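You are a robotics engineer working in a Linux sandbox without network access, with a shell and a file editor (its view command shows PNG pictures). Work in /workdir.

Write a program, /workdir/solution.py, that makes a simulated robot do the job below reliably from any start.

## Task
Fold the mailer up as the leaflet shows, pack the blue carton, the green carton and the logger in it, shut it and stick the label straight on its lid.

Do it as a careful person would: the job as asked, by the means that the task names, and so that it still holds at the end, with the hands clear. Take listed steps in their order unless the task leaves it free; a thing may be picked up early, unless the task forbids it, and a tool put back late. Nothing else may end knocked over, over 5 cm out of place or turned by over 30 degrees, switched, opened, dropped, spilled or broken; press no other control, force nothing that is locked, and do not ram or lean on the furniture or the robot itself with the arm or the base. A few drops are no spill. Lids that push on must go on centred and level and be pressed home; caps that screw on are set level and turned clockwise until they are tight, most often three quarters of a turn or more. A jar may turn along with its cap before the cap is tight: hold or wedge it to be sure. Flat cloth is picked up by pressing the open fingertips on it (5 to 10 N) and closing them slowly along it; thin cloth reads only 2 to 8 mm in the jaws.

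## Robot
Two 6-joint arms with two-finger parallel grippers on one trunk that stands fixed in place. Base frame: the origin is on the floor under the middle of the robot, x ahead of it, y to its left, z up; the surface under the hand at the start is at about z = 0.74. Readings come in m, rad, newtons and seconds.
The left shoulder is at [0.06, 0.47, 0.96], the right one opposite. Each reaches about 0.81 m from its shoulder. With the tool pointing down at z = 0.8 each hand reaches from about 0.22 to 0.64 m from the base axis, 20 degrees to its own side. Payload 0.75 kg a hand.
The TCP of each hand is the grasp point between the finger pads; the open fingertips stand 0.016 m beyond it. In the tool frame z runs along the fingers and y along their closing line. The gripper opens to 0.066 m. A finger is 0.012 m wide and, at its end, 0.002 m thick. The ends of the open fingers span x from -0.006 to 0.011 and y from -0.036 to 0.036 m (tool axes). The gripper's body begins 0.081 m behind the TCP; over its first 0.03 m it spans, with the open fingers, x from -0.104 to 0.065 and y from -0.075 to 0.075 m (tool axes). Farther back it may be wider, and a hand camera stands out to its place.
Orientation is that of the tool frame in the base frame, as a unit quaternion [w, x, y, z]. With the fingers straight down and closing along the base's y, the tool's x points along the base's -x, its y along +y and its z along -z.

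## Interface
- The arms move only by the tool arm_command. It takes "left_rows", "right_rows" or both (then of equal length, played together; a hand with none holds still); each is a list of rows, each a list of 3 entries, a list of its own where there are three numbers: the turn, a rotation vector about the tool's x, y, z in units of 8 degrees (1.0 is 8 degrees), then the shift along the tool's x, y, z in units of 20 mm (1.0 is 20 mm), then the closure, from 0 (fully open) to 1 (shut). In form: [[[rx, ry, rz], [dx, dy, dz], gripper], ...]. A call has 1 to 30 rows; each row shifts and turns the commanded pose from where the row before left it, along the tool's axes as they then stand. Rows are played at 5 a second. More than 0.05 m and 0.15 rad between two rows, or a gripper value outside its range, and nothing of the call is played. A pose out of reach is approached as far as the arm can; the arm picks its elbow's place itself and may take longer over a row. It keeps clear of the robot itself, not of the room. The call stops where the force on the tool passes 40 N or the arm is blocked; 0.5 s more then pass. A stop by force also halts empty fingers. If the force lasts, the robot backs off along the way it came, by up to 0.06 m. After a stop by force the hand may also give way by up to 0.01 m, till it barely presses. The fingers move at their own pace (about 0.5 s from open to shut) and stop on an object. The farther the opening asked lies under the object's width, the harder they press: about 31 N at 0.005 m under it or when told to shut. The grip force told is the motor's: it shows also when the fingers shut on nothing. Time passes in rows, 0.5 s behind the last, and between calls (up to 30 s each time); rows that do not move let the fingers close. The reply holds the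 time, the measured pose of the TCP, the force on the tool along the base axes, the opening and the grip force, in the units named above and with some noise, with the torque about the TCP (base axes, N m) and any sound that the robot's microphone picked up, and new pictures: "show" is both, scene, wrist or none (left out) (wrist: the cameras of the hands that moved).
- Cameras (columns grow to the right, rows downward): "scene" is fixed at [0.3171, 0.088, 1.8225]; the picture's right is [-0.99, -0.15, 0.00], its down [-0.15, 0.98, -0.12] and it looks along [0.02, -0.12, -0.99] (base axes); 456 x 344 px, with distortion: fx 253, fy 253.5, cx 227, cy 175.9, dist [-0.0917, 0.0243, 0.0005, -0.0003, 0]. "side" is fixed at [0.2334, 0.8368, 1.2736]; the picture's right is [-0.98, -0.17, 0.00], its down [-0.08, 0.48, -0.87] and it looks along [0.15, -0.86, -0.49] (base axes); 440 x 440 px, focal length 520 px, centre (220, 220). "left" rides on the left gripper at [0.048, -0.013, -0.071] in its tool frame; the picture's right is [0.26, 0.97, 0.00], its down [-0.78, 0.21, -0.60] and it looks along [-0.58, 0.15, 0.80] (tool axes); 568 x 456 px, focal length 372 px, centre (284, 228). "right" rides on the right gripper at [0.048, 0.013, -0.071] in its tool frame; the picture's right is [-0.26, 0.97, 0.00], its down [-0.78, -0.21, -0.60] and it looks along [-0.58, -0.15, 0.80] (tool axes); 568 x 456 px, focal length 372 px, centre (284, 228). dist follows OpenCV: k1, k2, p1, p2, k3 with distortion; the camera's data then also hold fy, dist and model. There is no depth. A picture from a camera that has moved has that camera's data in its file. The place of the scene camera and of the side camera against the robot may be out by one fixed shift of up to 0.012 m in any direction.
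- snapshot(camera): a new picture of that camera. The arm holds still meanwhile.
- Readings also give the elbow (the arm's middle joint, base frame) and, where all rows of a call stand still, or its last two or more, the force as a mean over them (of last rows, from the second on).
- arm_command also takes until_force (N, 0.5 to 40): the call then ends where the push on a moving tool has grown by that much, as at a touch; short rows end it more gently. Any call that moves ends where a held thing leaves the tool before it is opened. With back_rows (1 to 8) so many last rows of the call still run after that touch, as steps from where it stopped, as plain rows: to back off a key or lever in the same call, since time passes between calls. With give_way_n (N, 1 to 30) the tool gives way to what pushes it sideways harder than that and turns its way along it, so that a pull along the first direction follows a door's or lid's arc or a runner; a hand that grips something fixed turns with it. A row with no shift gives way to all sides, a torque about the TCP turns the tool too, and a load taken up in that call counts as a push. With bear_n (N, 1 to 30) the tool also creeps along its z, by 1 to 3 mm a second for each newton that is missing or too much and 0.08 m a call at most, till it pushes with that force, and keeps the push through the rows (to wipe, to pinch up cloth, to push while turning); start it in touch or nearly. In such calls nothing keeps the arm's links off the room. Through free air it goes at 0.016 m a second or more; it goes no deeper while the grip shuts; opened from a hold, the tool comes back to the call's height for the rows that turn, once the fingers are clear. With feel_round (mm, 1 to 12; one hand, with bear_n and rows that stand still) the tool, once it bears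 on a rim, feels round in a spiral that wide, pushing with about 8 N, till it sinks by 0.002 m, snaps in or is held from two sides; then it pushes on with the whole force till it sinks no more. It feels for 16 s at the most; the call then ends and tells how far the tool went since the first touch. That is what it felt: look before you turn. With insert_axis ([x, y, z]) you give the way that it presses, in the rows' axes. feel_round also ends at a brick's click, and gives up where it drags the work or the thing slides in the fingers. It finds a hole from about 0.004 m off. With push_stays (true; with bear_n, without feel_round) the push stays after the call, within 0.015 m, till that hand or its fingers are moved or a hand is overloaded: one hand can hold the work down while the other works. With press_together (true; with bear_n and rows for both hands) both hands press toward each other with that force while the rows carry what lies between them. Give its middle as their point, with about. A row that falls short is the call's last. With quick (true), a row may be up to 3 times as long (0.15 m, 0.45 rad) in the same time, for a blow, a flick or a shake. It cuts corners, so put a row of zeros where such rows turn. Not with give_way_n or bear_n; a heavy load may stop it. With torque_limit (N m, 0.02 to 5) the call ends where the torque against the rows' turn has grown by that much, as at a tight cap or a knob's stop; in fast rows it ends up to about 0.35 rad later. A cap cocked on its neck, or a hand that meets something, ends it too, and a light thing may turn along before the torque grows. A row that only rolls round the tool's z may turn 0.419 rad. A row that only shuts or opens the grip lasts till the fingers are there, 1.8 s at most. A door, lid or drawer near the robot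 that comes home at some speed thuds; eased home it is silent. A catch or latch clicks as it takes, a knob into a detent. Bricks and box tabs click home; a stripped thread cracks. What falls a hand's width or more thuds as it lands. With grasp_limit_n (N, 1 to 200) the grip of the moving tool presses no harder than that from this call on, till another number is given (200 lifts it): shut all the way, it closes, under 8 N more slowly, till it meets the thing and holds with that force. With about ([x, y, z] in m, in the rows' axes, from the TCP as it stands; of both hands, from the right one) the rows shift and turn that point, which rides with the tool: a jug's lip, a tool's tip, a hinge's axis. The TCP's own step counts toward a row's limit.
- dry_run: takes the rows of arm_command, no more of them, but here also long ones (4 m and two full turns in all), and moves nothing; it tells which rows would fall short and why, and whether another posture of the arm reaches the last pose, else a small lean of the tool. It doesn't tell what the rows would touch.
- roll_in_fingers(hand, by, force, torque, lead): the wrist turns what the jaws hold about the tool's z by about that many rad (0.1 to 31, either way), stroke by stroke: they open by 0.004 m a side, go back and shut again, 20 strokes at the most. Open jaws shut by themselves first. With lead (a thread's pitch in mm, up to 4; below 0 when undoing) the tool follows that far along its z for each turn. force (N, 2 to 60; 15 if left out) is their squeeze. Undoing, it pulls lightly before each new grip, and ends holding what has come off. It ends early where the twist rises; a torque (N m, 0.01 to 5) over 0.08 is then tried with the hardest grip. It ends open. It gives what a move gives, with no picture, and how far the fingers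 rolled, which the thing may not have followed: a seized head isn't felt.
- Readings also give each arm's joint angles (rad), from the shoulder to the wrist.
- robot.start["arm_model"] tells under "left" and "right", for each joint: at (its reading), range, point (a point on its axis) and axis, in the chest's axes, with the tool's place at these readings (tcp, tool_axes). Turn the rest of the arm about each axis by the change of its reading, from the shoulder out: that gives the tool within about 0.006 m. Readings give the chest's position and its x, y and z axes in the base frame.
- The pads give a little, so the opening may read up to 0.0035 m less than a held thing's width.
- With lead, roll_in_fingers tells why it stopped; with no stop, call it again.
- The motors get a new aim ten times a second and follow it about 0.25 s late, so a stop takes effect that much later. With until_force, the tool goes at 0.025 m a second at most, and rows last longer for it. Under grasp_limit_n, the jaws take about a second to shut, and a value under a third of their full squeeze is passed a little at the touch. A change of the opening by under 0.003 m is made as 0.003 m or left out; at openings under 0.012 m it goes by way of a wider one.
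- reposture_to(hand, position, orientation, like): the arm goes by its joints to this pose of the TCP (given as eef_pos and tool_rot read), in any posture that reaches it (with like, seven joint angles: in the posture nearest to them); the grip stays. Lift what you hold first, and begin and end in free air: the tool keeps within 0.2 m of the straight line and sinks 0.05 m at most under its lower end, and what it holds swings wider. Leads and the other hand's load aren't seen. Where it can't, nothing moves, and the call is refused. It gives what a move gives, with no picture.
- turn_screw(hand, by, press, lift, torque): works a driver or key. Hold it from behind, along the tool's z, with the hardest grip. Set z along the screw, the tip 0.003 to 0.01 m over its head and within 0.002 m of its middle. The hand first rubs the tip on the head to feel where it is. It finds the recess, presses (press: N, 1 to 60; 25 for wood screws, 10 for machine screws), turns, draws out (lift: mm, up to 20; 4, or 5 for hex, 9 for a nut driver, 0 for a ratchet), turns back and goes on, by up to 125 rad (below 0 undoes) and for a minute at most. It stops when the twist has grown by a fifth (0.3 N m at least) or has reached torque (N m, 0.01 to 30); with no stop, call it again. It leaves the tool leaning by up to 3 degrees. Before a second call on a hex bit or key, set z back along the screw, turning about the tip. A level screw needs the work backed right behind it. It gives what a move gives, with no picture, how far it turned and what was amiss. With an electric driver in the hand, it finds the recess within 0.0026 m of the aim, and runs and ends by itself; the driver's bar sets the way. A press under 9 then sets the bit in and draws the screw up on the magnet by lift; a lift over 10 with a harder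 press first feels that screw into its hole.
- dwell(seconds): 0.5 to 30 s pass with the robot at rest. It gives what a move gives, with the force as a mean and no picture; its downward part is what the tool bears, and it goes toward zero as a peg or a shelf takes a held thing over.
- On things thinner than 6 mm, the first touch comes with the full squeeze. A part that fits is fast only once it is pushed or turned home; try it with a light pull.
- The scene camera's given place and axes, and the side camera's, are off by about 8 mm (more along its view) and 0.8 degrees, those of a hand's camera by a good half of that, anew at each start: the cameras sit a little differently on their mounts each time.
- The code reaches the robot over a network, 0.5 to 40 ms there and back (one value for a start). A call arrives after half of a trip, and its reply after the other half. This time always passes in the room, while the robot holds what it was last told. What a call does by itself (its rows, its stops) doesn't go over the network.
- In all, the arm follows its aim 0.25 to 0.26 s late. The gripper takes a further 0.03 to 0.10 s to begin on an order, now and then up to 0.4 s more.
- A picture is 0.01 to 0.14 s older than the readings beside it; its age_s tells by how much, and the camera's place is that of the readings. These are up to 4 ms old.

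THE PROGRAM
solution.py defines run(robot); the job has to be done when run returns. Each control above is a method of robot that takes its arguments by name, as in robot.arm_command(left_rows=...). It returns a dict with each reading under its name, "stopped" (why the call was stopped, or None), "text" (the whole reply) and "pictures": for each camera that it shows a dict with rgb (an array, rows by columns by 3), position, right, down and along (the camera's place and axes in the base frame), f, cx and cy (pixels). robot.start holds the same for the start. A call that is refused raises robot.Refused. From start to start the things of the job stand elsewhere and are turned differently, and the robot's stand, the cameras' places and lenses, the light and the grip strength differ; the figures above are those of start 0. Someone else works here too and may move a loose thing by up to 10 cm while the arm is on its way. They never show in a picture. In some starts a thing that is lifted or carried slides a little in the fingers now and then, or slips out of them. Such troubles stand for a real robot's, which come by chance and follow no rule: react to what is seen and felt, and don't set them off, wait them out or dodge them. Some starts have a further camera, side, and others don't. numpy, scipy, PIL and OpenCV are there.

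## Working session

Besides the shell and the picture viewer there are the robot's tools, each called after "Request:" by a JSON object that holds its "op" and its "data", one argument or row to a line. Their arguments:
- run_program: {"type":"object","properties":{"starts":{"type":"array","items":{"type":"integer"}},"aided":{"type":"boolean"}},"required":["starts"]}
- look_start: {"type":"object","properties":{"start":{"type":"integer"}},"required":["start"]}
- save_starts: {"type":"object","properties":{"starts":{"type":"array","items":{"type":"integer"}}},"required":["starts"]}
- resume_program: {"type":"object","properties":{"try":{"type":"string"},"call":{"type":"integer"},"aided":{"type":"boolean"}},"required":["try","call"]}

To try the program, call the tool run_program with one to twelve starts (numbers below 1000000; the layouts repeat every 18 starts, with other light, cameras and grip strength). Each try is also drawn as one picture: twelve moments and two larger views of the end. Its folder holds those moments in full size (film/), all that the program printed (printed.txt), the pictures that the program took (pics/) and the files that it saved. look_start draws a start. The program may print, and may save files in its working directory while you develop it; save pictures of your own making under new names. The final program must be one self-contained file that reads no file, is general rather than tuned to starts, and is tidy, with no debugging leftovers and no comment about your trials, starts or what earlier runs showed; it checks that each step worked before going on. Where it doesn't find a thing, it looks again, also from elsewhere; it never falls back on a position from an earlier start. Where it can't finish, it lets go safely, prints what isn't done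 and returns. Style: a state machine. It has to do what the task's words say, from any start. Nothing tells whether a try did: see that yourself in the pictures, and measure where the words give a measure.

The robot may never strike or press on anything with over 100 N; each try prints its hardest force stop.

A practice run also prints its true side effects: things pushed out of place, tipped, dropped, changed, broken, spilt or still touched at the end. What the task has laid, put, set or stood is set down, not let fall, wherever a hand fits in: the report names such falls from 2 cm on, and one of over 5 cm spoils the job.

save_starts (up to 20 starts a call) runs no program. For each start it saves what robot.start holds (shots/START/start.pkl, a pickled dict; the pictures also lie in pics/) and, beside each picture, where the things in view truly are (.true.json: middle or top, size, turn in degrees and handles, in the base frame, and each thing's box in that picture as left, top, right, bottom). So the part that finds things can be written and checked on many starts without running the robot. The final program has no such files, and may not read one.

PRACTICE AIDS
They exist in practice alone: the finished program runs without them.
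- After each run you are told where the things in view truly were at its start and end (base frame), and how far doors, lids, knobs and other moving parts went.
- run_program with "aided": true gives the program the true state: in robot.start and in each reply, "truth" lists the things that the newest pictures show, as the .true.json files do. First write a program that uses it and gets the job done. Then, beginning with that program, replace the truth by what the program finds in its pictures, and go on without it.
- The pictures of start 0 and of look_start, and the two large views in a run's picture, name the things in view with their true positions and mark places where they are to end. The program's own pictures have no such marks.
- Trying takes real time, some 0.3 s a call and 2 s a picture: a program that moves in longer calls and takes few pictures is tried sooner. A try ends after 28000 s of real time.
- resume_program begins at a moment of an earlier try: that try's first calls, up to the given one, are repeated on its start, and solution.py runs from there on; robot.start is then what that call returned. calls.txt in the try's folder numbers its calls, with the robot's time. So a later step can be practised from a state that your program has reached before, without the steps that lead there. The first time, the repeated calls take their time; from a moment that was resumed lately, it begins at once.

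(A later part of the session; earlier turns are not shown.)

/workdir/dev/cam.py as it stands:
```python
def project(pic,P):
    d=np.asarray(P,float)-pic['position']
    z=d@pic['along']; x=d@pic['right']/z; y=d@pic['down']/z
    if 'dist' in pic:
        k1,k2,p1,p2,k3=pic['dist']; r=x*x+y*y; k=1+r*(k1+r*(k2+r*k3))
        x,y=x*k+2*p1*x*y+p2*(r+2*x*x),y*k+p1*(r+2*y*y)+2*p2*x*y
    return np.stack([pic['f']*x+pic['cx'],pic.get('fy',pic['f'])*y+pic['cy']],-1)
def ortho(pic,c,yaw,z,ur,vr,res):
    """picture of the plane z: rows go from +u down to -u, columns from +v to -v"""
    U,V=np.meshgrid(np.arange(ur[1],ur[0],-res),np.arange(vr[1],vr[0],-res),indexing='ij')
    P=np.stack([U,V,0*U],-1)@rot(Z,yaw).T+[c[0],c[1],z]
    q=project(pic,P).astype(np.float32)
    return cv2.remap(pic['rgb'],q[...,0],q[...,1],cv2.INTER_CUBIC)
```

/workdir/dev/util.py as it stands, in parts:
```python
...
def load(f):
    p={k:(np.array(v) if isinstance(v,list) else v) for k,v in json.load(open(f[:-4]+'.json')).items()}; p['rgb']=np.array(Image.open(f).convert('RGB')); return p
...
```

```bash
cd /workdir; cat dev/p4_plan.py dev/p5_job.py
```

```text
# ---------------------------------------------------------------- planning

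def reach_to(hand, at, tilt, opening=0.0, finger=0, push=(0, 0, 0)):
    """A hand's pose in a thing's frame, from millimetres, degrees and newtons.

    at is the place of one fingertip (finger 1 or -1) or of the middle between them (0). tilt is the lean to
    the hand's own side, the lean toward the robot, the spin about the fingers and, if any, a further swing
    toward the robot. v counts toward the hand's own side, so the same numbers serve both hands.
    """
    mirror = np.diag([1.0, SIDE[hand], 1.0])
    outward, back, spin, swing = (*tilt, 0)[:4]
    R = mirror @ rot(Y, -swing) @ rot(X, -outward) @ rot(Y, -back) @ DOWN @ rot(Z, spin) @ mirror
    tip = mm(2.3, SIDE[hand] * finger * (opening / 2 + 1), TIP * 1000)
    return Pose(mirror @ mm(*at) - R @ tip, R, opening / 1000, mirror @ push)


def placed(pose, place):
    """A pose in the frame of a thing at that place, given in the base frame."""
    R = rot(Z, place[2])
    return Pose(origin(place) + R @ pose.p, R @ pose.R, pose.opening, R @ pose.push)


def shifted(pose, *shift):
    return Pose(pose.p + mm(*shift), pose.R, pose.opening)


def turned(pose, point, turn):
    return Pose(point + turn @ (pose.p - point), turn @ pose.R, pose.opening, turn @ pose.push)


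def hand_points(opening):
    """Points on the fingers, the gripper's body and its two cameras, in the tool frame."""
    def grid(xs, ys, zs):
        return np.stack(np.meshgrid(xs, ys, zs), -1).reshape(-1, 3)

    half = opening * 500
    fingers = [grid(xs, (-half - thick, half + thick), z)
               for xs, thick, z in (((-3, 8), 2, 16), ((-14, 13), 16, -14), ((-26, 20), 32, -50))]
    return np.vstack(fingers + [grid((-35, 20), np.linspace(-75, 75, 7), (-81, -108, -135)),
                                grid((-108, -70), (-25, 25), (-84, -135)), grid(65, (-28, 28), (-71, -111)),
                                grid((-35, 35), (-35, 35), (-180, -230))]) / 1000


def card_points(angles):
    return np.vstack([SAMPLES[name][0][::3] @ R.T + t for name, (R, t) in panel_poses(angles).items()])


class Room:
    """What stands round the mailer: how far a point is from it, and where on the table a step fits in."""

    def __init__(self, arms, taken, label):
        cells = table_cells()
        tall = taken & (np.linalg.norm(cells[..., :2] - label[:2], axis=-1) < 0.14)
        self.arms = arms
        self.layers = [(TABLE + height, CELL * cv2.distanceTransform((~mask).astype(np.uint8), cv2.DIST_L2, 5))
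                       for height, mask in ((0.042, taken), (0.078, tall), (0.13, taken & (cells[..., 0] > 0.62)))]

    def gap(self, points):
        shape = np.array(self.layers[0][1].shape)
        i, j = np.moveaxis(np.clip(np.round((points[..., :2] - FIRST_CELL) / CELL).astype(int), 0, shape - 1), -1, 0)
        stand = np.maximum(points[..., 0] - 0.19, points[..., 2] - 0.84)
        return np.min([stand] + [np.maximum(distance[i, j], points[..., 2] - top) for top, distance in self.layers], 0)

    def cost(self, poses, places, angles=None):
        """For each place, how badly the hands' poses and the mailer fit there: 0 is at ease, 1 is at a limit."""
        places = np.atleast_2d(places)
        turns = Rotation.from_rotvec(np.radians(places[:, 2:]) * Z).as_matrix()
        shifts = np.column_stack([places[:, :2], np.full(len(places), TABLE)])[:, None]

        def spread(points):
            return points @ turns.transpose(0, 2, 1) + shifts

        points = np.vstack([hand_points(pose.opening) @ pose.R.T + pose.p for _, pose in poses])
        points = points[points[:, 2] < 0.15]
        points = points[np.unique(np.round(points / 0.008), axis=0, return_index=True)[1]]
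        costs = [np.zeros(len(places)), (0.02 - self.gap(spread(points)).min(1, initial=1)) / 0.015]
        if angles is not None:
            costs.append((0.018 - self.gap(spread(card_points(angles))).min(1)) / 0.014)
        for hand, arm in self.arms.items():
            own = [pose for name, pose in poses if name == hand]
            if own:
                p, R = np.array([pose.p for pose in own]), np.array([pose.R for pose in own])
                costs.append(arm.strain(spread(p), turns[:, None] @ R).max(1))
        return np.max(costs, 0)

    def best_place(self, poses, place, angles):
        """The place itself if the poses fit there, else the nearest that they fit well."""
        places = np.stack(np.meshgrid(np.arange(0.31, 0.45, 0.01), np.arange(-0.1, 0.17, 0.01), np.arange(-30, 41, 10)), -1).reshape(-1, 3)
        costs = np.concatenate([self.cost(poses, part, angles) for part in np.array_split(places, 12)])
        here = self.cost(poses, place, angles)[0]
        if place[0] > 0.3 and here < max(0.6, costs.min() + 0.25):
            return place
        way = np.linalg.norm((places - place) / [0.1, 0.1, 60], axis=1)
        return places[np.argmin(4 * costs + 0.4 * way + np.abs(places[:, 2]) / 60)]


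# ---------------------------------------------------------------- handling

class Hands(Body):
    """Moves in the mailer's frame, one hand holding it down; they can be rehearsed to choose its place."""

    def __init__(self, robot):
        super().__init__(robot)
        self.place = self.room = self.holder = self.rehearsed = None
        self.angles = {name: 0.0 for name in BLANK if name != 'floor'}

    def rehearse(self, act):
        self.rehearsed = []
        act()
        poses, self.rehearsed, self.holder = self.rehearsed, None, None
        return poses

    def drive(self, ways, **options):
        if not self.move(ways, **options):
            raise Setback('a move was stopped')

    def go(self, hand, way, counter=0.7, **options):
        """Take a hand through poses in the mailer's frame, while the holding hand pushes back."""
        if self.rehearsed is not None:
            self.rehearsed += [(hand, pose) for pose in way]
            return
        ways = {hand: way}
        if self.holder and self.holder[0] != hand:
            other, held = self.holder
            if any(pose.push[:2].any() for pose in way) or self.arms[other].push[:2].any():
                ways[other] = [held._replace(push=held.push - counter * pose.push * [1, 1, 0]) for pose in way]
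        self.drive({name: [placed(pose, self.place) for pose in poses] for name, poses in ways.items()}, **options)

    def work(self, hand, way, step=0.006, **options):
        self.go(hand, way, touching=True, step=step, **options)

    def fly(self, goals):
        """Over everything on the table to poses in the base frame."""
        height = max(0.92, TABLE + card_points(self.angles)[:, 2].max() + 0.05)
        if not self.travel(goals, height):
            raise Setback('a move was stopped')

    def hover(self, goals):
        """To poses over the mailer, and a last look at it from there."""
        if self.rehearsed is not None:
            self.rehearsed += goals.items()
            return
        self.fly({hand: placed(pose, self.place) for hand, pose in goals.items()})
        self.confirm()

    def hold(self, hand, pose, force=16):
        self.go(hand, [shifted(pose, 0, 0, 11)])
        pressing = pose._replace(push=pose.push - force * Z)
        self.work(hand, [shifted(pose, 0, 0, 0), pressing], step=0.004)
        self.keep(hand, pressing)

    def keep(self, hand, pressing):
        self.holder = (hand, pressing)
        self.arms[hand].planted = self.rehearsed is None

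    def release(self):
        (hand, held), self.holder = self.holder, None
        self.arms[hand].planted = False
        clear = shifted(held, 0, 0, 12)
        self.work(hand, [shifted(held, 0, 0, 0), clear, clear._replace(p=clear.p - 0.07 * clear.R[:, 2])], step=0.025)

    def wait(self, seconds=6):
        """A bent crease takes its set within a few seconds."""
        if self.rehearsed is None:
            self.take(self.robot.dwell(seconds=seconds))

    def fingertip(self, hand, finger=0):
        """Where a fingertip is, in the terms of reach_to."""
        arm = self.arms[hand]
        p, R = arm.pose()
        tip = p + R @ mm(2.3, SIDE[hand] * finger * (arm.width * 500 + 1), TIP * 1000)
        return 1000 * (tip - origin(self.place)) @ rot(Z, self.place[2]) * [1, SIDE[hand], 1]

    def feel(self, hand, finger, low, high):
        return low if self.rehearsed is not None else np.clip(self.fingertip(hand, finger)[2], low, high)

    def gauge(self, hand, low, high, trouble):
        """The opening in millimetres, which must lie within the bounds."""
        width = (low + high) / 2 if self.rehearsed is not None else self.arms[hand].width * 1000
        if not low <= width <= high:
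            raise Setback(trouble)
        return width

    def back_off(self):
        """Ease off, open the jaws a little and draw both hands back along their fingers."""
        self.holder = None
        ways = {}
        for hand, arm in self.arms.items():
            arm.planted = False
            p, R = arm.pose()
            eased = Pose(p, R, min(OPEN, arm.width + 0.012))
            clear = eased._replace(p=arm.raised(p - 0.04 * R[:, 2], R, p[2] + 0.07)) if p[2] < 0.95 else eased
            ways[hand] = [eased] * 3 + [clear]
        self.move(ways, touching=True, step=0.015, grasp_limit_n=200)

    def bring(self, act):
        """Move the mailer to where the act is within reach and clear of the other things."""
        poses = self.rehearse(act)
        for _ in range(4):
            goal = self.room.best_place(poses, self.place, self.angles)
            if goal is self.place:
                return
            (self.drag if self.angles['front'] > 55 and self.angles['lid'] < 60 else self.slide)(goal)
            self.inspect()

    def easiest(self, choices, goal):
        """Of several sets of poses, the one that fits best both here and at the goal."""
        return min(choices, key=lambda poses: self.room.cost(list(poses.items()), [self.place, goal]).max())

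    def slide(self, goal):
        """Press on the flat blank, or on the shut mailer's side walls, with both hands and slide it."""
        shut = self.angles['lid'] >= 60
        spots = [(0, 91, 57)] if shut else [(u, v, 1) for u in (50, 80, 20, 110, 150) for v in (80, 100, 120) if u < 110 or v < 120]
        choices = [{hand: reach_to(hand, spots[i], (22, 5, 0)) for hand in HANDS} for i in range(len(spots))]
        poses = self.easiest(choices, goal)
        self.hover({hand: shifted(pose, 0, 0, 80) for hand, pose in poses.items()})
        start, force = self.place, 11

        def at(pose, t, height=0, press=0, pull=0):
            here, ahead = (placed(shifted(pose, 0, 0, height), start + (goal - start) * s) for s in (t, t + 0.01))
            return here._replace(push=press * (pull * unit(ahead.p - here.p) - Z))

        self.drive({hand: [at(pose, 0, 11)] for hand, pose in poses.items()})
        self.drive({hand: [at(pose, 0), at(pose, 0, 0, force)] for hand, pose in poses.items()}, step=0.004, touching=True)
        self.drive({hand: [at(pose, t, 0, force, 0.35) for t in np.linspace(0.1, 1, 10)] for hand, pose in poses.items()},
                   step=0.006, touching=True, rest=2)
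        self.place = goal
        self.drive({hand: [at(pose, 1), at(pose, 1, 70)] for hand, pose in poses.items()}, touching=True)

    def drag(self, goal):
        """Pinch the front wall and lead the mailer by it."""
        c, s = cos_sin(self.angles['front'])

        def grip(hand, out, opening=35, lift=0):
            return reach_to(hand, (-54 - out * c, 45, 1.4 + out * s + lift), (8, 90 - self.angles['front'], 90), opening)

        hand, = self.easiest([{hand: grip(hand, 22)} for hand in HANDS], goal)
        self.fly({OTHER[hand]: aside(OTHER[hand])})
        self.hover({hand: grip(hand, 90)})
        self.go(hand, [grip(hand, 22)], step=0.012)
        self.work(hand, [grip(hand, 22, 0)], rest=3)
        self.gauge(hand, 0.7, 6, 'the front wall is not between the fingers')
        self.drive({hand: [placed(grip(hand, 22, 0, 1.5), self.place + (goal - self.place) * t) for t in np.linspace(0, 1, 5)]},
                   step=0.01, rest=2)
        self.place = goal
        self.work(hand, [grip(hand, 22, 0), grip(hand, 22)], rest=2)
        self.go(hand, [grip(hand, 100)])


def aside(hand):
    """Drawn back over the robot's own stand, out of the scene camera's way."""
    return placed(reach_to(hand, (140, 190, 250), (0, 0, 80), 66), (0, 0, 0))


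def lid_point(lid, along, tuck=0, beyond=0, off=0):
    """(u, z) of a point on the lid, or beyond its far crease on the tuck flap, and off its outer face."""
    c, s = cos_sin(lid)
    point = np.array([54 - along * s, 56.3 + along * c])
    c, s = cos_sin(lid + tuck)
    return point + beyond * np.array([-s, c]) + off * np.array([c, s])


class Folding(Hands):
    """The acts that fold the mailer."""

    def pry(self, hand, edge, outward, top, force):
        """Plant one finger on the card, close the other on its edge and tip the hand, so that the panel stays raised."""
        spin, finger = (0, -1) if outward[1] else (90, -outward[0])
        at = (*(np.array(edge) - 63.5 * np.array(outward)), 2)
        level = 2.9 + 0.5 * self.attempt

        def pose(tipped, width=66, order=66, press=18):
            lean = level - tipped
            return reach_to(hand, at, (lean * outward[1], -lean * outward[0], spin), width, finger,
                            (0, 0, -press))._replace(opening=order / 1000)

        self.hover({hand: shifted(pose(0), 0, 0, 75)})
        self.hold(hand, pose(0, press=0), 18)
        self.holder = None
        self.work(hand, [pose(0, 63, 54)], rest=4, grasp_limit_n=force)
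        self.arms[hand].planted = False
        self.work(hand, [pose(t, 63, 54) for t in (0.4, 0.8, 1.2, 1.6, 2)], rest=1)
        width = self.gauge(hand, 56.5, 66.5, 'the finger missed the edge')
        way = [pose(t, width - 7 * (1 - cos_sin(t)[0]), 48) for t in (3, 4, 7, top / 2, top)]
        self.work(hand, way, turn=0.04, rest=15)
        eased = way[-1]._replace(push=way[-1].push / 2)
        opened = eased._replace(opening=OPEN)
        self.work(hand, [eased, opened], rest=1)
        self.work(hand, [shifted(opened, 0, 0, 0), shifted(opened, 0, 0, 70)], step=0.025, grasp_limit_n=200)

    def raise_front(self):
        """Sweep the pried front wall up and past upright with a finger's pad."""
        hand, start = 'left', np.clip(self.angles['front'], 12, 70)
        holder = reach_to('right', (20, 58, 1), (0, 0, 0), 66)

        def pad(u, z, push=(0, 0, 0)):
            return reach_to(hand, (u, 70, z), (25, 7, 90), 66, -1, push)

        def on_edge(angle):
            c, s = cos_sin(angle)
            return pad(-51 - 54.8 * c, 7 + 54.8 * max(0, s - 0.34) * (0.9 if angle < 50 else 0.8), (5, 0, 2 * (angle > 25)))

        def on_face(angle):
            c, s = cos_sin(angle)
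            return pad(-54 - 40 * c - 1.4 * s, 1.4 + 40 * s - 1.4 * c + 3 * (angle > 100), (3 * s, 0, 3 * c))

        self.hover({hand: pad(-118, 90), 'right': shifted(holder, 0, 0, 100)})
        self.hold('right', holder)
        self.go(hand, [pad(-118, 40), pad(-116, 7)])
        self.work(hand, [shifted(on_edge(start), 0, 0, 0)] + [on_edge(a) for a in (start, 32, 42, 55) if a >= start], step=0.004)
        self.work(hand, [on_face(a) for a in (70, 80, 90, 100, 110, 118, 125, 131, 137)])
        self.wait()
        self.go(hand, [pad(-54, 45), pad(-78, 45), pad(-82, 100)])
        self.release()

    def raise_back(self):
        """Carry the lid over by the side edge of its tuck flap; the back wall goes with it."""
        hand, start = 'left', self.angles['back']

        def edge(angle, out=0, push=0):
            radius, v, lean, swing = (np.interp(angle, (0, 8, 25, 60, 90, 120, 142), row) for row in (
                (186, 186, 184, 182, 176, 170, 165), (74, 66, 54, 52, 52, 52, 52),
                (42, 50, 62, 62, 58, 45, 35), (0, 0, 0, -8, -15, -18, -20)))
            c, s = cos_sin(angle)
            return reach_to(hand, (54 + radius * c, v + out, 1.4 + radius * s), (lean, 0, 0, swing), 66, 1, (0, -push, 0))

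        def sweep(*angles):
            self.work(hand, [edge(a, push=np.interp(a, (8, 30), (2, 0))) for a in angles], step=0.015)

        def under(v, z, push=(0, 0, 0)):
            return reach_to(hand, (240, v, z), (42, 0, 0), 66, 1, push)

        beside = reach_to('right', (-10, 185, 1), (10, 0, -90), 66)
        if start < 25:
            floor = reach_to('right', (-5, 30, 1), (15, 0, -90), 30)
            self.hover({hand: under(92, 90), 'right': shifted(floor, 0, 0, 110)})
            self.hold('right', floor)
            self.go(hand, [under(92, 10)])
            self.work(hand, [under(90, 0), under(90, -1, (0, 0, -3))], step=0.002)
            z = self.feel(hand, 1, -4, 3) + 1
            self.work(hand, [under(90, z), under(74, z), under(74, z, (0, -2, 0))], step=0.004)
            sweep(4, 8, 16, 25, 36, 48, 60, 70, 78)
            self.wait(4)
            sweep(66, 54, 42, 30)
            self.release()
            self.go('right', [shifted(floor, 0, -20, 110), shifted(beside, 0, 0, 110)])
        else:
            self.hover({hand: shifted(edge(start - 12, 110), 0, 0, 40), 'right': shifted(beside, 0, 0, 110)})
            self.go(hand, [edge(start - 12, 70), edge(start - 12)])
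        self.hold('right', beside)
        sweep(*(a for a in (40, 50, 60, 70, 80, 90, 100, 110, 120, 130, 141) if a > start - 12))
        self.wait()
        sweep(130, 118, 106, 94, 82, 70, 64)
        self.go(hand, [shifted(edge(64, 138), 0, 0, 20)])
        self.release()

    def fold_ear(self, hand, wall):
        """Push an ear round past its place with a fingertip."""
        back = wall == 'back'
        sign, other = (1 if back else -1), OTHER[hand]
        c, s = cos_sin(self.angles[wall])
        inward, hinge = np.array([-sign * s, 0, c]), np.array([sign * (54 + 24 * c), 92.4, 1.4 + 24 * s])

        def finger(angle, out=0, up=0):
            c, s = cos_sin(angle)
            at = hinge + np.interp(angle, (0, 90, 150), (41, 38, 34)) * (c * Y + s * inward) + \
                np.interp(angle, (0, 90), (2, 6)) * (s * Y - c * inward) + [0, out, up]
            if not back:
                return reach_to(hand, at, (10, np.interp(angle, (0, 60), (-6, 0)), 90), 0, 1)
            tilt = (np.interp(angle, (25, 60, 90), (30, 16, 12)), np.interp(angle, (0, 30, 60, 100), (0, 4, 12, 17)), 90)
            return reach_to(hand, at, tilt, np.interp(angle, (40, 90), (66, 30)), 1)

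        first, peak = (-22, 136) if back else (-50, 132)
        holder = reach_to(other, (-7, 112, 1), (0, 19, 0), 66)
        self.hover({other: shifted(holder, 0, 0, 110), hand: finger(first, 45 if back else 10, 90)})
        self.hold(other, holder)
        self.go(hand, [finger(first, 45, 15), finger(first, 20)] if back else [finger(first, 10)])
        peak += 5 * self.attempt
        self.work(hand, [finger(a) for a in (*range(first, 30, 13), *range(30, peak - 3, 8), peak)], step=0.012)
        self.wait()
        self.work(hand, [finger(a) for a in (120, 105, 90, 75, 58)], step=0.012)
        self.go(hand, [finger(58, 30, 45), finger(58, 35, 80)])
        self.release()

    def raise_side(self, hand):
        """Slip a finger under the pried side flap and lift it."""
        other = OTHER[hand]

        def under(v, z, push=0):
            return reach_to(hand, (-6, v, z), (32, 0, 0), 66, 1, (0, -push, 0))

        def lift(angle):
            c, s = cos_sin(angle)
            radius = np.interp(angle, (0, 20, 60, 90), (107, 106, 98, 95))
            inward, upward = np.interp(angle, (20, 50), (2, 0)), np.interp(angle, (0, 10), (0, 1.4))
            return reach_to(hand, (-6, 95.8 + radius * c + 1.4 * s, radius * s),
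                            (np.interp(angle, (20, 70), (32, 22)), np.interp(angle, (20, 70), (0, 10)), 0),
                            np.interp(angle, (50, 90), (66, 35)), 1, (0, -inward * c - upward * s, upward * c - inward * s))

        holder = reach_to(other, (-10, 45, 1), (0, 3, -90), 40)
        self.hover({other: shifted(holder, 0, 0, 110), hand: under(218, 90)})
        self.hold(other, holder)
        self.go(hand, [under(218, 12)])
        self.work(hand, [under(218, 2), under(204, 2, 1)], step=0.003)
        self.work(hand, [lift(a) for a in (4, 8, 14, 20, 30, 40, 50, 60, 70, 80, 90, 96)])
        self.wait(5)
        self.go(hand, [reach_to(hand, (-6, v, z), (22, 10, 0), 35, 1)
                       for v, z in ((130, 88), (170, 70), (190, 75), (235, 85), (235, 140))], step=0.012)
        self.release()

    def on_ears(self, hand, share, force, v, lift=0):
        """Both fingertips on the upper edges of a side's ears, with the end walls that share of the way to upright."""
        tips = []
        for sign, wall, along in ((-1, 'front', 44), (1, 'back', 35)):
            c, s = cos_sin(self.angles[wall] + (88 - self.angles[wall]) * share)
            height = 37 + (49.6 - along) * 0.596
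            tips.append(np.array([sign * (54 + height * c - along * s), 1.4 + height * s + along * c]))
        (u, z), span = (tips[0] + tips[1]) / 2, tips[1] - tips[0]
        return reach_to(hand, (u, v, z + lift), (20, 0, -90, np.degrees(np.arctan2(span[1], span[0]))),
                        np.linalg.norm(span) - 2, 0, (0, -0.15 * force, -force))

    def hold_wall(self, hand, goals):
        """Hover with one hand over its finished side wall, then hold the mailer down there."""
        holder = reach_to(hand, (-20, 94, 58), (38, 0, 90), 40)
        self.hover({hand: shifted(holder, 0, 16 * SIDE[hand], 72), **goals})
        self.hold(hand, holder, 18)

    def roll_side(self, hand):
        """Stand a side wall up, roll its inner wall over the ears and pinch the two together."""
        other = OTHER[hand]

        def outside(v, z, push=0):
            return reach_to(hand, (-16, v, z), (30, 10, 0), 52, -1, (0, -push, 0))

        def over(angle):
            c, s = cos_sin(angle)
            radius = np.interp(angle, (0, 90, 120, 160), (38, 38, 40, 43))
            v = np.interp(angle, (20, 100), (95.8, 89.2)) - radius * s + 2.4 * c
            z = np.interp(angle, (20, 100), (62, 56)) + radius * c + 2.4 * s
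            lean = np.interp(angle, (70, 90, 120, 150, 160), (30, 25, 10, -4, -10))
            backing = np.interp(angle, (60, 85), (103, 98)) + max(0, -np.tan(np.radians(lean))) * (57 - z)
            opening = np.clip((backing - v) / cos_sin(lean)[0] - 2, 0, 66) if angle > 55 else 52
            push = (0, -3 * max(c, 0) - np.interp(angle, (60, 90, 130), (0, 1.5, 0)), -3 * s - np.interp(angle, (120, 150), (0, 2)))
            return reach_to(hand, (np.interp(angle, (90, 150), (-16, -9)), v, z),
                            (lean, np.interp(angle, (0, 60, 90, 120), (10, 13, 17, 24)), 0), opening, -1, push)

        def pinch(lean, width, force=0):
            c, s = cos_sin(lean)
            return reach_to(hand, (-9, 98.2 - 44 * s, 57 - 44 * c), (lean, 24, 0), width, 1, (0, 0, -force))._replace(opening=0.0)

        if self.rolled(other):
            self.hold_wall(other, {hand: outside(190, 120)})
        else:
            self.hover({other: self.on_ears(other, 0, 0, 99, 70), hand: outside(190, 120)})
            self.go(other, [self.on_ears(other, 0, 0, 99, 8)])
            way = [self.on_ears(other, *row) for row in ((0, 3, 99), (0, 4, 86), (0.1, 10, 86), (0.4, 15, 86), (0.8, 18, 86), (1, 18, 86))]
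            self.work(other, way, step=0.003)
            self.keep(other, way[-1])
        self.go(hand, [outside(190, 100), outside(185, 62)])
        self.work(hand, [outside(150, 90), outside(125, 94, 2)], step=0.008)
        self.work(hand, [over(a) for a in (0, 15, 30, 45, *range(60, 161, 10))], counter=0.6)
        self.work(hand, [pinch(-10, 12)], rest=4, turn=0.04)
        self.work(hand, [pinch(-10, 9, 12), pinch(-14, 9, 16)], rest=2, turn=0.04)
        opened = pinch(-14, 9)._replace(opening=0.03)
        self.work(hand, [pinch(-14, 9), opened], rest=2)
        self.go(hand, [opened._replace(p=opened.p - 0.07 * opened.R[:, 2])])
        self.release()

    def rolled(self, hand):
        return self.angles[hand + ' outer'] > 80 and self.angles[hand + ' top'] + self.angles[hand + ' inner'] > 165

    def lock_side(self, hand):
        """Press on a rolled wall's top till its tabs click into the floor."""
        def top(z, force=0):
            return reach_to(hand, (-12, 91, z), (10, 10, 90), 0, 0, (0, 0, -force))

        self.hover({hand: top(110)})
        self.go(hand, [top(67)])
        self.work(hand, [top(58), top(58, 22)], step=0.003, rest=2)
        self.work(hand, [top(58), top(120)], step=0.025)

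    def fold_wing(self, hand):
        """Pinch a wing of the upright lid and turn it about its crease."""
        name = hand + ' wing'
        R, t = panel_poses({**self.angles, name: 0})['lid']
        hinge, axis = R @ BLANK[name][1] + t, R @ BLANK[name][2]
        lid = self.angles['back'] + self.angles['lid'] - 90

        def grip(angle, opening=0, up=0):
            u, z = lid_point(lid, 68 + up)
            return turned(reach_to(hand, (u, 113.4, z), (12, 0, 90, lid), opening), hinge, rot(axis, angle))

        start = np.clip(self.angles[name], 0, 90)
        self.hold_wall(OTHER[hand], {hand: grip(start, 40, 60)})
        self.go(hand, [grip(start, 40)], step=0.015)
        self.work(hand, [grip(start)], rest=3)
        self.gauge(hand, 0.7, 6, 'the wing is not between the fingers')
        self.work(hand, [grip(a) for a in np.linspace(start, 152 + 4 * self.attempt, 11)], step=0.025)
        self.wait()
        self.work(hand, [grip(a) for a in (130, 115, 100, 84)] + [grip(84, 25)], step=0.025, rest=2)
        self.go(hand, [grip(84, 25, 60)])
        self.release()

    def fold_tuck(self):
        """Pinch the tuck flap and bend it over, while the lid leans back to make room for the hand."""
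        hand = 'left'

        def grip(lid, tuck, opening=0, beyond=22, push=0):
            u, z = lid_point(lid, 105.4, tuck, beyond)
            return reach_to(hand, (u, 25, z), (18, 0, 90, lid + tuck), opening, 0, (push, 0, 0))

        lid, tuck = self.angles['back'] + self.angles['lid'] - 90, self.angles['tuck']
        self.hold_wall('right', {hand: grip(lid, tuck, 44, 80)})
        self.go(hand, [grip(lid, tuck, 44)], step=0.015)
        self.work(hand, [grip(lid, tuck)], rest=3)
        self.gauge(hand, 0.7, 6, 'the tuck flap is not between the fingers')
        self.work(hand, [grip(lid + (-33 - lid) * t ** 1.2, tuck + (96 - tuck) * t, push=min(4, 8 * t))
                         for t in np.linspace(0, 1, 7)[1:]], step=0.012)
        self.wait()
        self.work(hand, [grip(-25, 80), grip(-12, 54), grip(-12, 54, 25)], step=0.015, rest=2)
        self.go(hand, [grip(-12, 54, 25, 75)])
        self.release()

    def shut_lid(self):
        """Lead the lid down with a finger on the tuck flap, squeeze the flap in behind the front wall, and press the lid home."""
        hand = 'left'

        def astride(lid, tuck, on_tuck=0, on_lid=0, squeeze=True, off=0):
            near, far = lid_point(lid, 105.4, tuck, 33, 1.4 + off), lid_point(lid, 80, off=1.4)
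            span = far - near
            push = -on_tuck * np.array(cos_sin(lid + tuck)) - on_lid * np.array(cos_sin(lid))
            swing, opening = (np.degrees(np.arctan2(span[1], span[0])), np.linalg.norm(span) - 2) if squeeze else (0, 55)
            return reach_to(hand, (near[0], 25, near[1]), (10, 0, 90, swing), opening, -1, (push[0], 0, push[1]))

        def on_lid(lid, swing, force, off=0):
            (u, z), (c, s) = lid_point(lid, 80, off=1.4 + off), cos_sin(lid)
            return reach_to(hand, (u, 25, z), (10, 0, 90, swing), 50, 1, (-force * c, 0, -force * s))

        lid, tuck = self.angles['back'] + self.angles['lid'] - 90, np.clip(self.angles['tuck'], 45, 80)
        self.hold_wall('right', {hand: astride(lid, tuck, squeeze=False, off=35)})
        self.go(hand, [astride(lid, tuck, squeeze=False, off=8)])
        self.work(hand, [astride(lid + (52 - lid) * t, tuck + (max(tuck, 66) - tuck) * t, 3, squeeze=False)
                         for t in np.linspace(0.2, 1, 5)], step=0.007)
        self.work(hand, [astride(*row) for row in ((52, 72, 4), (52, 80, 5), (52, 90, 5, 1), (53, 102, 6, 2), (55, 114, 6, 3),
                                                   (59, 114, 6, 3), (63, 113, 6, 3), (68, 110, 6, 3))], step=0.005, rest=2)
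        self.work(hand, [on_lid(*row) for row in ((68, 38, 3), (68, 10, 3), (75, 5, 4), (83, 0, 4), (90, 0, 5), (91, 0, 8))], step=0.005)
        self.wait()
        self.work(hand, [on_lid(90, 0, 0), on_lid(90, 0, 0, 80)], step=0.02)
        self.release()
```

```bash
cd /workdir; cat dev/exp0.py; cat dev/devjob.py; cat mkx.sh ck.sh; cat dev/mock.py; cat dev/e37.py; cat dev/e41.py
```

```text
def PARK(h): return (np.array([0.27,SIDE[h]*0.36,1.02]),DOWN,OPEN)
def view_pose(arm,target,dist,lean,pitch,roll):
    s=SIDE[arm.hand]; R=rot(X,-s*lean)@rot(Y,pitch)@DOWN@rot(Z,-s*roll)
    look=R@arm.mount[0]@unit([0,-0.2,1])
    return target-look*dist-R@arm.mount[1],R,OPEN
def survey(b):
    b.move({h:[(b.arms[h].pose()[0]*[1,1,0]+[0,0,1.02],None,None),PARK(h)] for h in HANDS})
    pics=[b.look(n) for n in b.fixed]
    place,share=find_flat_blank(pics[0]); print('coarse',place*[1000,1000,1],share)
    for h in HANDS:
        s=SIDE[h]; M=rot(Z,place[2]); c=np.array([*place[:2],TABLE])
        for u,v,dist,lean,pitch,roll in ((60,90,0.30,0,0,0),(30,110,0.24,10,20,35),(70,60,0.27,35,-10,-30),(40,60,0.25,45,25,0),(20,100,0.22,20,10,-60)):
            t=c+M@mm(u,s*v,0)
            for k in range(10):
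                W=view_pose(b.arms[h],t+[0,s*0.02*k,0],dist,lean,pitch,roll); q,miss=b.arms[h].solve(W[0],W[1],b.arms[h].q)
                if miss<1e-3 and q[2]>0.7: break
            b.move({h:[W]}); pics.append(b.look(h))
        b.move({h:[PARK(h)]})
    t=time.time(); place=calibrate(b,pics,place); print('place',place*[1000,1000,1],time.time()-t)
    for h in HANDS: print(h,np.degrees(b.arms[h].offset),b.arms[h].mount[1]*1000)
    return place,pics

class Ex:
    def __init__(s,b,place): s.b=b; s.place=np.array(place)
    @property
    def M(s): return rot(Z,s.place[2])
    def P(s,u,v,z): return np.array([*s.place[:2],TABLE])+s.M@mm(u,v,z)
    def W(s,pt,R,finger=0,w=0.):
        R=s.M@R; return s.P(*pt[:3])-R@[0.0023,finger*(w/2+0.001),0.016],R,w,(s.M@np.array(pt[3:],float) if len(pt)>3 else NO_PUSH)
    def tip(s,h,finger=0):
        a=s.b.arms[h]; p,R=a.pose(); return 1000*s.M.T@(p+R@[0.0023,finger*(a.width/2+0.001),0.016]-s.P(0,0,0))
    def go(s,h,pts,R,finger=0,w=0.,say=False,**kw):
        ok=s.b.move({h:[s.W(p,R,finger,w) for p in pts]},**kw)
        if say: print('  ',s.b.robot.n,h[0],np.array(pts[-1],float),'->',s.tip(h,finger),'F',s.b.arms[h].force,s.b.arms[h].width,s.b.reply[h+'_gripper_force'])
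        return ok
    def tcp(s,h):
        return 1000*s.M.T@(s.b.arms[h].pose()[0]-s.P(0,0,0))
    def shift(s,h,d,w=None,R=None,say=True,**kw):
        a=s.b.arms[h]; ok=s.b.move({h:[(a.aimed()[0]+s.M@mm(*d),None if R is None else s.M@R,w)]},**kw)
        if say: print('  ',s.b.robot.n,h[0],'by',d,'tips',s.tip(h,-1),s.tip(h,1),'F',a.force,a.width,s.b.reply[h+'_gripper_force'])
        return ok
    def see(s,*cams,tag=''):
        pics=[s.b.look(c) for c in cams]; report(s.b.robot,tag); return pics
    def sync(s):
        m=s.b.robot.truth['mailer']; s.place=np.array([*m['centre'][:2],m['yaw']+90.])
def dr(a): return np.cos(np.radians(a)),np.sin(np.radians(a))
def now(b,n): return b.robot.truth['mailer '+n]['now']
import pickle, time
np.set_printoptions(linewidth=200,suppress=True,precision=1)
class Spy:
    """dev: records truth and pictures"""
    def __init__(s,robot): s.rb=robot; s.start=robot.start; s.Refused=robot.Refused; s.n=0; s.truth={}; s.fresh=set(); s.note(robot.start)
    def note(s,r):
        for t in r.get('truth') or []: s.truth[t['name']]=t; s.fresh.add(t['name'])
        if 'text' in r:
            for l in r['text'].split('\n'):
                if ': [' not in l and not l.startswith(('time_s','left_gr','right_gr','left_hand','taken')) and l.strip() and 'picture' not in l and 'stops so far' not in l: print('   >',s.n,l[:200])
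        return r
    def __getattr__(s,k):
        f=getattr(s.rb,k)
        def g(**kw):
            s.n+=1; return s.note(f(**kw))
        return g
def short(n): return n.replace('mailer ','').replace('right ','R').replace('left ','L').replace(' wall','').replace('wall ','').replace('lid wing','wing').replace('front ear','fear').replace('back ear','bear').replace(' flap','')
def report(spy,tag=''):
    m=spy.truth.get('mailer')
    if m: print(f'[{spy.n}]',tag,' '.join(f"{short(k)}={v['now']:.0f}" for k,v in sorted(spy.truth.items()) if 'now' in v and k in spy.fresh and abs(v['now'])>0.5),'|',m['centre'],m['yaw']+90,'tilt',m['tilt'])
    spy.fresh=set()
BASE_CALL=0; CKPT=None
def save_ck(b,state,tag=''):
    n=b.robot.n
    pickle.dump(dict(n=n,arms={h:a.__dict__ for h,a in b.arms.items()},fixed=b.fixed,state=state,truth=b.robot.truth),open(f'ck_{n}.pkl','wb')); print('CK',n,tag)
def load_ck(robot):
    import base64,zlib
    d=pickle.loads(zlib.decompress(base64.b64decode(CKPT))); spy=Spy(robot); spy.n=d['n']; spy.truth=d['truth']
    b=Body.__new__(Body); b.robot=spy; b.fixed=d['fixed']; b.reply=robot.start; b.arms={}
    for h,v in d['arms'].items(): a=Arm.__new__(Arm); a.planted=False; a.__dict__.update(v); b.arms[h]=a
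    return b,d['state']
#!/bin/sh
cd /workdir/dev; cat p1_base.py p2_arm.py p3_see.py devjob.py exp0.py exp1.py "$@" > ../solution.py
#!/bin/sh
# ck.sh runs/xxx N : embed checkpoint in solution.py
python3 -c "
import base64,zlib,sys
open('/workdir/solution.py','a').write('\nCKPT=%r\n'%base64.b64encode(zlib.compress(open('/workdir/$1/ck_$2.pkl','rb').read())).decode())"
"""kinematic dry run of solution.py: checks row limits and reach. truth is static except for slides."""
import runpy,pickle,sys,copy,numpy as np,io,contextlib,os
os.chdir('/tmp'); G=runpy.run_path('/workdir/solution.py'); g=G['run'].__globals__
from scipy.spatial.transform import Rotation
class Refused(Exception): pass
class Mock:
    Refused=Refused
    def __init__(s):
        s.start=pickle.load(open('/workdir/shots/17/start.pkl','rb')); s.calls=0; s.rows=0; s.worst={}
    def bind(s,b):
        s.b=b; s.arms=copy.deepcopy(b.arms); s.cmd={h:a.chain(a.command)[:2] for h,a in s.arms.items()}; s.w={h:a.width for h,a in s.arms.items()}
    def reply(s):
        r=dict(stopped=None,text='',pictures=s.start['pictures'])
        for h,a in s.arms.items():
            p,R=a.chain(a.q)[:2]; x,y,z,w=Rotation.from_matrix(R).as_quat()
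            r.update({h+'_eef_pos':p,h+'_tool_rot':[w,x,y,z],h+'_joint angles':np.insert(a.q,2,0),h+'_gripper_width':s.w[h],h+'_wrist_force':np.zeros(3),h+'_moment':np.zeros(3),h+'_gripper_force':0})
        return r
    def arm_command(s,**k):
        s.calls+=1
        for h,a in s.arms.items():
            rows=k.get(h+'_rows') or []; assert len(rows)<=30
            for i,(r,d,c) in enumerate(rows):
                r=np.radians(8)*np.array(r); d=0.02*np.array(d)
                if np.linalg.norm(d)>0.05 or np.linalg.norm(r)>0.15: raise Refused(f'row {i} {h} {np.linalg.norm(d)} {np.linalg.norm(r)}')
                p,R=s.cmd[h]; s.cmd[h]=(p+R@d,R@g['from_rotvec'](r)); q,miss=a.solve(*s.cmd[h],a.q); a.q=q-a.softness(q)[0]; s.w[h]=0.066*(1-c)
                if miss>0.001: print('MISS',s.calls,h,i,miss,file=sys.stderr)
                if abs(q[4])<0.2 or abs(q[3])>2.7 or abs(q[5])>2.8 or q[4]>2.05: s.worst[s.calls,h]=np.round(q,2)
        s.rows+=len(k.get('left_rows') or k.get('right_rows')); return s.reply()
    def dwell(s,**k): s.calls+=1; return s.reply()
    def snapshot(s,**k): s.calls+=1; return s.reply()
m=Mock(); old=g['load_ck']
def load(rb):
    b,st=old(rb); m.bind(b); return b,st
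g['load_ck']=load; g['prepare']=lambda p:dict(p); g['save_ck']=lambda *a,**k:None
E3=g['E3']; sl=E3.slide
def slide(e,goal,**k):
    sl(e,goal,**k); t=e.b.robot.truth['mailer']; t['centre'][:2]=goal[:2]; t['yaw']=goal[2]-90; e.place=goal
E3.slide=slide
N=g['now']; FAKE=eval(sys.argv[1]) if len(sys.argv)>1 else {}
g['now']=lambda b,n: FAKE[n] if n in FAKE else N(b,n)
with contextlib.redirect_stdout(io.StringIO()): g['run'](m)
print('mock ok',m.calls,'calls',m.rows,'rows'); [print(' near limit',k,v) for k,v in m.worst.items()]
HT=(38,0,90)
def wallhold(e,o,f=18):
    e.go(o,[(-20,94,70)],HT,0.04,say=False); e.go(o,[(-20,94,58),(-20,94,58,0,0,-f)],HT,0.04,step=0.004,touching=True)
    e.held=(o,e.W(o,(-20,94,58,0,0,-f),HT,0.04)); e.b.arms[o].planted=True
def holdpre(e,o): return e.W(o,(-20,110,130),HT,0.04)
def unhold(e):
    o=e.held[0]; e.held=None; e.b.arms[o].planted=False; e.go(o,[(-20,94,58),(-20,94,70),(-20,125,130)],HT,0.04,touching=True,say=False)
def click(e,h):
    T=(10,10,90); e.travel({h:e.W(h,(-12,92,110),T)}); e.go(h,[(-12,92,66)],T,say=False)
    e.go(h,[(-12,91,58),(-12,91,58,0,0,-20)],T,touching=True,step=0.003,rest=2)
    e.go(h,[(-12,92,58),(-12,92,120)],T,touching=True,say=False)
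def roll2(e,h):
    b=e.b; o=OTHER[h]; T=(30,10,0)
    e.travel({o:holdpre(e,o),h:e.W(h,(U,190,120),T,0.052,-1)}); wallhold(e,o)
    e.go(h,[(U,190,100),(U,185,62)],T,0.052,-1,say=False)
    e.go(h,[(U,150,90),(U,125,94,0,-2,0)],T,0.052,-1,touching=True,step=0.008,say=False)
    sweep(e,h,over,[0,15,30,45,60,70,80]); sweep(e,h,over,[90,100,110,120,130,140,150,160])
    w=b.arms[h].width*1000; w=pinch(e,h,-10,w-8,rest=4)
    for L,F in ((-10,12),(-14,16),(-19,18)): w=pinch(e,h,L,9,F,rest=1)
    p,R=b.arms[h].aimed(); b.move({h:[(p,R,0.0),(p,R,0.03)]},touching=True,rest=2); b.move({h:[(p-0.07*R[:,2],R,0.03)]})
    unhold(e); click(e,h); e.sync()
def pack(e,name,v,push,size):
    b=e.b; h='left'; a=b.arms[h]; t=b.robot.truth[name]; T=(0,15,180); H,wd=size; deep=11 if H<25 else 13
    best=None
    for yaw in (t['yaw'],t['yaw']+180):
        pl=np.array([*t['centre'][:2],yaw]); W=e.W(h,(0,0,8+H-deep),T,OPEN,place=pl)
        for roll in (-2,-0.7,0.7,2):
            q,miss=a.solve(W[0],W[1],np.r_[a.q[0],0,1.2,0,1,roll])
            if miss<1e-3 and abs(q[5])<2.7 and abs(q[3])<1.5 and (best is None or q[4]>best[0][4]): best=(q,pl)
    pl=best[1]; print(name,best[0],pl); w=wd/1000+0.018
    e.travel({h:e.W(h,(0,0,120),T,w,place=pl)})
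    b.move({h:[e.W(h,(0,0,8+H+10),T,w,place=pl)]}); b.move({h:[e.W(h,(0,0,8+H-deep),T,w,place=pl)]},step=0.006); e.see(h)
    b.move({h:[e.W(h,(0,0,8+H-deep),T,0.0,place=pl)]},touching=True,rest=3); print('grip',a.width)
    b.move({h:[e.W(h,(0,0,120),T,0.0,place=pl)]})
    z=2.8+H-deep
    e.travel({h:e.W(h,(-20,v,125),T,0.0)})
    e.go(h,[(3,v,95),(4,v,z+8)],T,0.0,step=0.012); e.go(h,[(4,v,z+2),(4,v-push,z+2),(4,v-push+1,z-1)],T,0.0,step=0.003,touching=True); e.see(h)
    e.go(h,[(4,v-push+1,z)]*2,T,[0.0,wd/1000+0.005],touching=True,rest=3,say=False); e.go(h,[(-2,v-push+1,70),(-20,v-push+1,125)],T,wd/1000+0.005,say=False)
    print({k:(np.round(1000*rot(Z,e.place[2]).T@(np.array(x['centre'])-[*e.place[:2],TABLE])),x['yaw']-e.place[2]) for k,x in b.robot.truth.items() if k in ('logger','green carton','blue carton')})
def run(robot):
    b,place=load_ck(robot); e=E3(b,place); e.sync()
    click(e,'left'); roll2(e,'right'); e.travel({'left':PARK('left')}); drag(e,'right',(0.36,0.04,0),89); e.travel({'right':PARK('right')}); e.sync(); save_ck(b,e.place)
    pack(e,'logger',-39,0,(18,36)); pack(e,'green carton',10,22,(20,40)); pack(e,'blue carton',37,0,(30,44)); e.travel({'left':PARK('left')}); e.sync(); save_ck(b,e.place)
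    wings(e,'left'); wings(e,'right'); save_ck(b,e.place); lid(e,'left')
def labelW(c,yaw,az,al,w,G=(-33,14),back=0,up=0):
    d=rot(Z,yaw+az)@X; z=d*dr(al)[0]-Z*dr(al)[1]; R=frame(z,-Z)
    return c+rot(Z,yaw)@mm(*G,up)-d*back/1000-R@[0.0023,0,TIP],R,w
def travel2(e,h,W,seed):
    a=e.b.arms[h]; p0,R0=a.aimed(); q0=a.solve(p0*[1,1,0]+Z*max(0.98,p0[2]),R0,a.aim+a.offset)[0]; q1,miss=a.solve(W[0]*[1,1,0]+Z*0.96,W[1],np.array(seed,float)); print(q1,miss)
    e.b.move({h:[(*a.chain(q0+(q1-q0)*t)[:2],W[2]) for t in np.linspace(0,1,9)]+[W]},step=0.03,turn=0.12)
def run(robot):
    b,place=load_ck(robot); e=E3(b,place); t=b.robot.truth['label']; c=np.array(t['centre']); yaw=t['yaw']+90
    h='right'; a=b.arms[h]
    def see(*cams):
        for n in cams: b.look(n)
        t=b.robot.truth['label']; print(b.robot.n,t['centre'],t['yaw'],t['tilt'],t['size'],t['foot_top_z'],'F',a.force,'w',a.width)
    R=rot(X,-40)@DOWN@rot(Z,90); e.travel({'left':(np.array([0.42,0.03,0.90]),R,OPEN)})
    L=lambda *a,**k: labelW(c,yaw,-45,52,*a,**k)
    travel2(e,h,L(0.03,back=30,up=40),(0.9,0.3,2.2,-1,1,0.7))
    b.move({h:[L(0.03,back=30)]},step=0.01); see(h); b.move({h:[L(0.03)]},step=0.006); see(h,'left')
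    b.move({h:[L(0.0)]},touching=True,rest=4); see(h,'left')
    for up,back in ((10,0),(25,3),(50,8),(90,15)): b.move({h:[L(0.0,up=up,back=back)]},step=0.006,touching=True); see(h,'left')
    see('side'); save_ck(b,e.place)
```

```bash
cd /workdir; cat dev/mont.py dev/crop.py dev/util.py; ls shots/0 shots/0/pics; python3 -c "
import json
d=json.load(open('shots/0/pics/000_scene.true.json'))
print(json.dumps(d)[:5000])
"; ls runs | tail -3; ls runs/$(ls runs | tail -1)
```

```text
import sys,glob,os
from PIL import Image,ImageDraw
def mont(files,out='/workdir/v/a.png',cols=3,scale=1.0,flip=True):
    ims=[]
    for f in files:
        im=Image.open(f).convert('RGB')
        if flip and ('left' in os.path.basename(f) or 'right' in os.path.basename(f)): im=im.rotate(180)
        w=int(568*scale); im=im.resize((w,int(im.height*w/im.width)),Image.LANCZOS) if im.width/im.height>1.1 else im.resize((int(456*scale),int(456*scale)),Image.LANCZOS)
        ImageDraw.Draw(im).text((3,3),os.path.basename(f)[:-4],fill=(255,255,0)); ims.append(im)
    w=max(i.width for i in ims);h=max(i.height for i in ims)
    W=Image.new('RGB',(w*cols,h*((len(ims)+cols-1)//cols)))
    for k,im in enumerate(ims): W.paste(im,((k%cols)*w,(k//cols)*h))
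    W.save(out)
if __name__=='__main__':
    a=sys.argv[1:]; cols=int(a[0]); sc=float(a[1]); mont([f for f in a[2:] if f.endswith(".png")],cols=cols,scale=sc)
import sys,glob,os
from PIL import Image,ImageDraw
# crop.py cols zoom x0 y0 x1 y1 files
a=sys.argv[1:]; cols=int(a[0]); z=float(a[1]); box=tuple(map(int,a[2:6])); fs=[f for f in a[6:] if f.endswith('.png')]
ims=[]
for f in fs:
    im=Image.open(f).convert('RGB').crop(box); im=im.resize((int(im.width*z),int(im.height*z)),Image.LANCZOS); ImageDraw.Draw(im).text((3,3),os.path.basename(f)[:-4],fill=(255,255,0)); ims.append(im)
w,h=ims[0].size; W=Image.new('RGB',(w*cols,h*((len(ims)+cols-1)//cols)))
for k,im in enumerate(ims): W.paste(im,((k%cols)*w,(k//cols)*h))
W.save('/workdir/v/a.png')
import sys; sys.path.insert(0,'/workdir/dev')
from base import *
exec(open('/workdir/dev/cam.py').read())
import pickle,json,glob,os
from PIL import Image
def load(f):
    p={k:(np.array(v) if isinstance(v,list) else v) for k,v in json.load(open(f[:-4]+'.json')).items()}; p['rgb']=np.array(Image.open(f).convert('RGB')); return p
def ray(pic,px):
    return pic['along']+pic['right']*(px[0]-pic['cx'])/pic['f']+pic['down']*(px[1]-pic['cy'])/pic.get('fy',pic['f'])
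for _f in ('model','fit','cal'): exec(open(f'/workdir/dev/{_f}.py').read())
def in_mailer(pic,c,yaw):
    R,p=cam_of(pic); M=rot(Z,yaw); return M.T@R,M.T@(p-[c[0],c[1],TABLE])
shots/0:
pics
start.pkl

shots/0/pics:
000_left.json
000_left.png
000_left.true.json
000_right.json
000_right.png
000_right.true.json
000_scene.json
000_scene.png
000_scene.true.json
000_side.json
000_side.png
000_side.true.json
{"time_s": 0.0, "things": [{"name": "mailer", "centre": [0.334, -0.028, 0.741], "size": [0.191, 0.108, 0.003], "yaw": -114.0, "tilt": 0, "foot_top_z": [0.74, 0.743], "box": [210, 155, 252, 203]}, {"name": "blue carton", "centre": [0.273, 0.338, 0.763], "size": [0.092, 0.044, 0.03], "yaw": 86.0, "tilt": 0, "foot_top_z": [0.748, 0.778], "box": [226, 264, 238, 279]}, {"name": "mailer inside", "top": [0.338, -0.03, 0.743], "size": [0.147, 0.081], "yaw": -114.0}, {"name": "green carton", "centre": [0.348, 0.332, 0.758], "size": [0.082, 0.04, 0.02], "yaw": 86.0, "tilt": 0, "foot_top_z": [0.748, 0.768], "box": [208, 251, 219, 273]}, {"name": "logger", "centre": [0.419, 0.327, 0.757], "size": [0.07, 0.036, 0.018], "yaw": 86.0, "tilt": 0, "foot_top_z": [0.748, 0.766], "box": [193, 248, 205, 267]}, {"name": "label", "centre": [0.395, -0.325, 0.815], "size": [0.06, 0.09, 0.0], "yaw": -70.0, "tilt": 0, "foot_top_z": [0.814, 0.816], "box": [218, 95, 242, 111]}, {"name": "mailer front wall", "centre": [0.26, 0.005, 0.741], "moves": "turns", "axis": [0.41, 0.91, 0.0], "pivot": [0.285, -0.006, 0.741], "now": 0.0, "shut_open": [90.0, 0.0], "box": [231, 170, 266, 209]}, {"name": "mailer right outer wall", "centre": [0.283, -0.141, 0.741], "moves": "turns", "axis": [-0.91, 0.41, 0.0], "pivot": [0.295, -0.116, 0.741], "now": -0.0, "shut_open": [90.0, 0.0]}, {"name": "mailer right front ear", "centre":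 [0.213, -0.102, 0.741], "handles": [[0.209, -0.12, 0.741]], "moves": "turns", "axis": [-0.91, 0.41, 0.0], "pivot": [0.221, -0.079, 0.741], "now": -0.0, "shut_open": [90.0, 0.0], "box": [257, 162, 268, 172]}, {"name": "mailer right wall top", "centre": [0.271, -0.169, 0.741], "moves": "turns", "axis": [-0.91, 0.41, 0.0], "pivot": [0.272, -0.166, 0.741], "now": 0.0, "shut_open": [90.0, 0.0]}, {"name": "mailer back wall", "centre": [0.408, -0.062, 0.741], "moves": "turns", "axis": [-0.41, -0.91, 0.0], "pivot": [0.383, -0.051, 0.741], "now": -0.0, "shut_open": [90.0, 0.0], "box": [199, 155, 231, 187]}, {"name": "mailer left front ear", "centre": [0.308, 0.11, 0.741], "handles": [[0.319, 0.125, 0.741]], "moves": "turns", "axis": [0.91, -0.41, 0.0], "pivot": [0.297, 0.09, 0.741], "now": -0.0, "shut_open": [90.0, 0.0], "box": [226, 203, 242, 215]}, {"name": "mailer right back ear", "centre": [0.36, -0.167, 0.741], "handles": [[0.348, -0.182, 0.741]], "moves": "turns", "axis": [-0.91, 0.41, 0.0], "pivot": [0.371, -0.146, 0.741], "now": 0.0, "shut_open": [90.0, 0.0], "box": [229, 139, 239, 145]}, {"name": "mailer right inner wall", "centre": [0.258, -0.197, 0.741], "handles": [[0.25, -0.215, 0.741]], "moves": "turns", "axis": [-0.91, 0.41, 0.0], "pivot": [0.269, -0.172, 0.741], "now": 0.0, "shut_open": [90.0, 0.0]}, {"name": "mailer left inner wall", "centre": [0.409, 0.14, 0.741], "handles": [[0.417, 0.158, 0.741]], "moves": "turns", "axis": [0.91, -0.41, 0.0], "pivot": [0.398, 0.115, 0.741], "now": 0.0, "shut_open": [90.0, 0.0], "box": [196, 201, 223, 225]}, {"name": "mailer left wall top", "centre": [0.397, 0.112, 0.741], "moves": "turns", "axis": [0.91, -0.41, 0.0], "pivot": [0.396, 0.109, 0.741], "now": 0.0, "shut_open": [90.0, 0.0], "box": [203, 200, 223, 214]}]}
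063_start17
064_start17
065_start17
calls.txt
ck_561.pkl
film
film.png
pics
printed.txt
solution.py
```

```bash
cd /workdir; ls runs/065_start17/pics | head -20; cat runs/065_start17/pics/$(ls runs/065_start17/pics | grep json | head -1); python3 dev/mont.py 3 0.9 shots/3/pics/000_scene.png shots/7/pics/000_scene.png shots/11/pics/000_scene.png shots/0/pics/000_scene.png shots/14/pics/000_scene.png shots/17/pics/000_scene.png
```

```text
615_scene.json
615_scene.png
619_right.json
619_right.png
621_right.json
621_right.png
622_left.json
622_left.png
624_right.json
624_right.png
625_left.json
625_left.png
627_right.json
627_right.png
628_left.json
628_left.png
630_right.json
630_right.png
631_left.json
631_left.png
{"position": [0.0364, 0.0511, 1.7676], "right": [0.0287, -0.9996, 0.0], "down": [-0.9207, -0.0264, -0.3893], "along": [0.3891, 0.0112, -0.9211], "f": 332.2, "cx": 227.0, "cy": 175.9, "fy": 332.9, "dist": [-0.0917, 0.0243, 0.0005, -0.0003, 0], "model": "radial", "age_s": 0.066}
```

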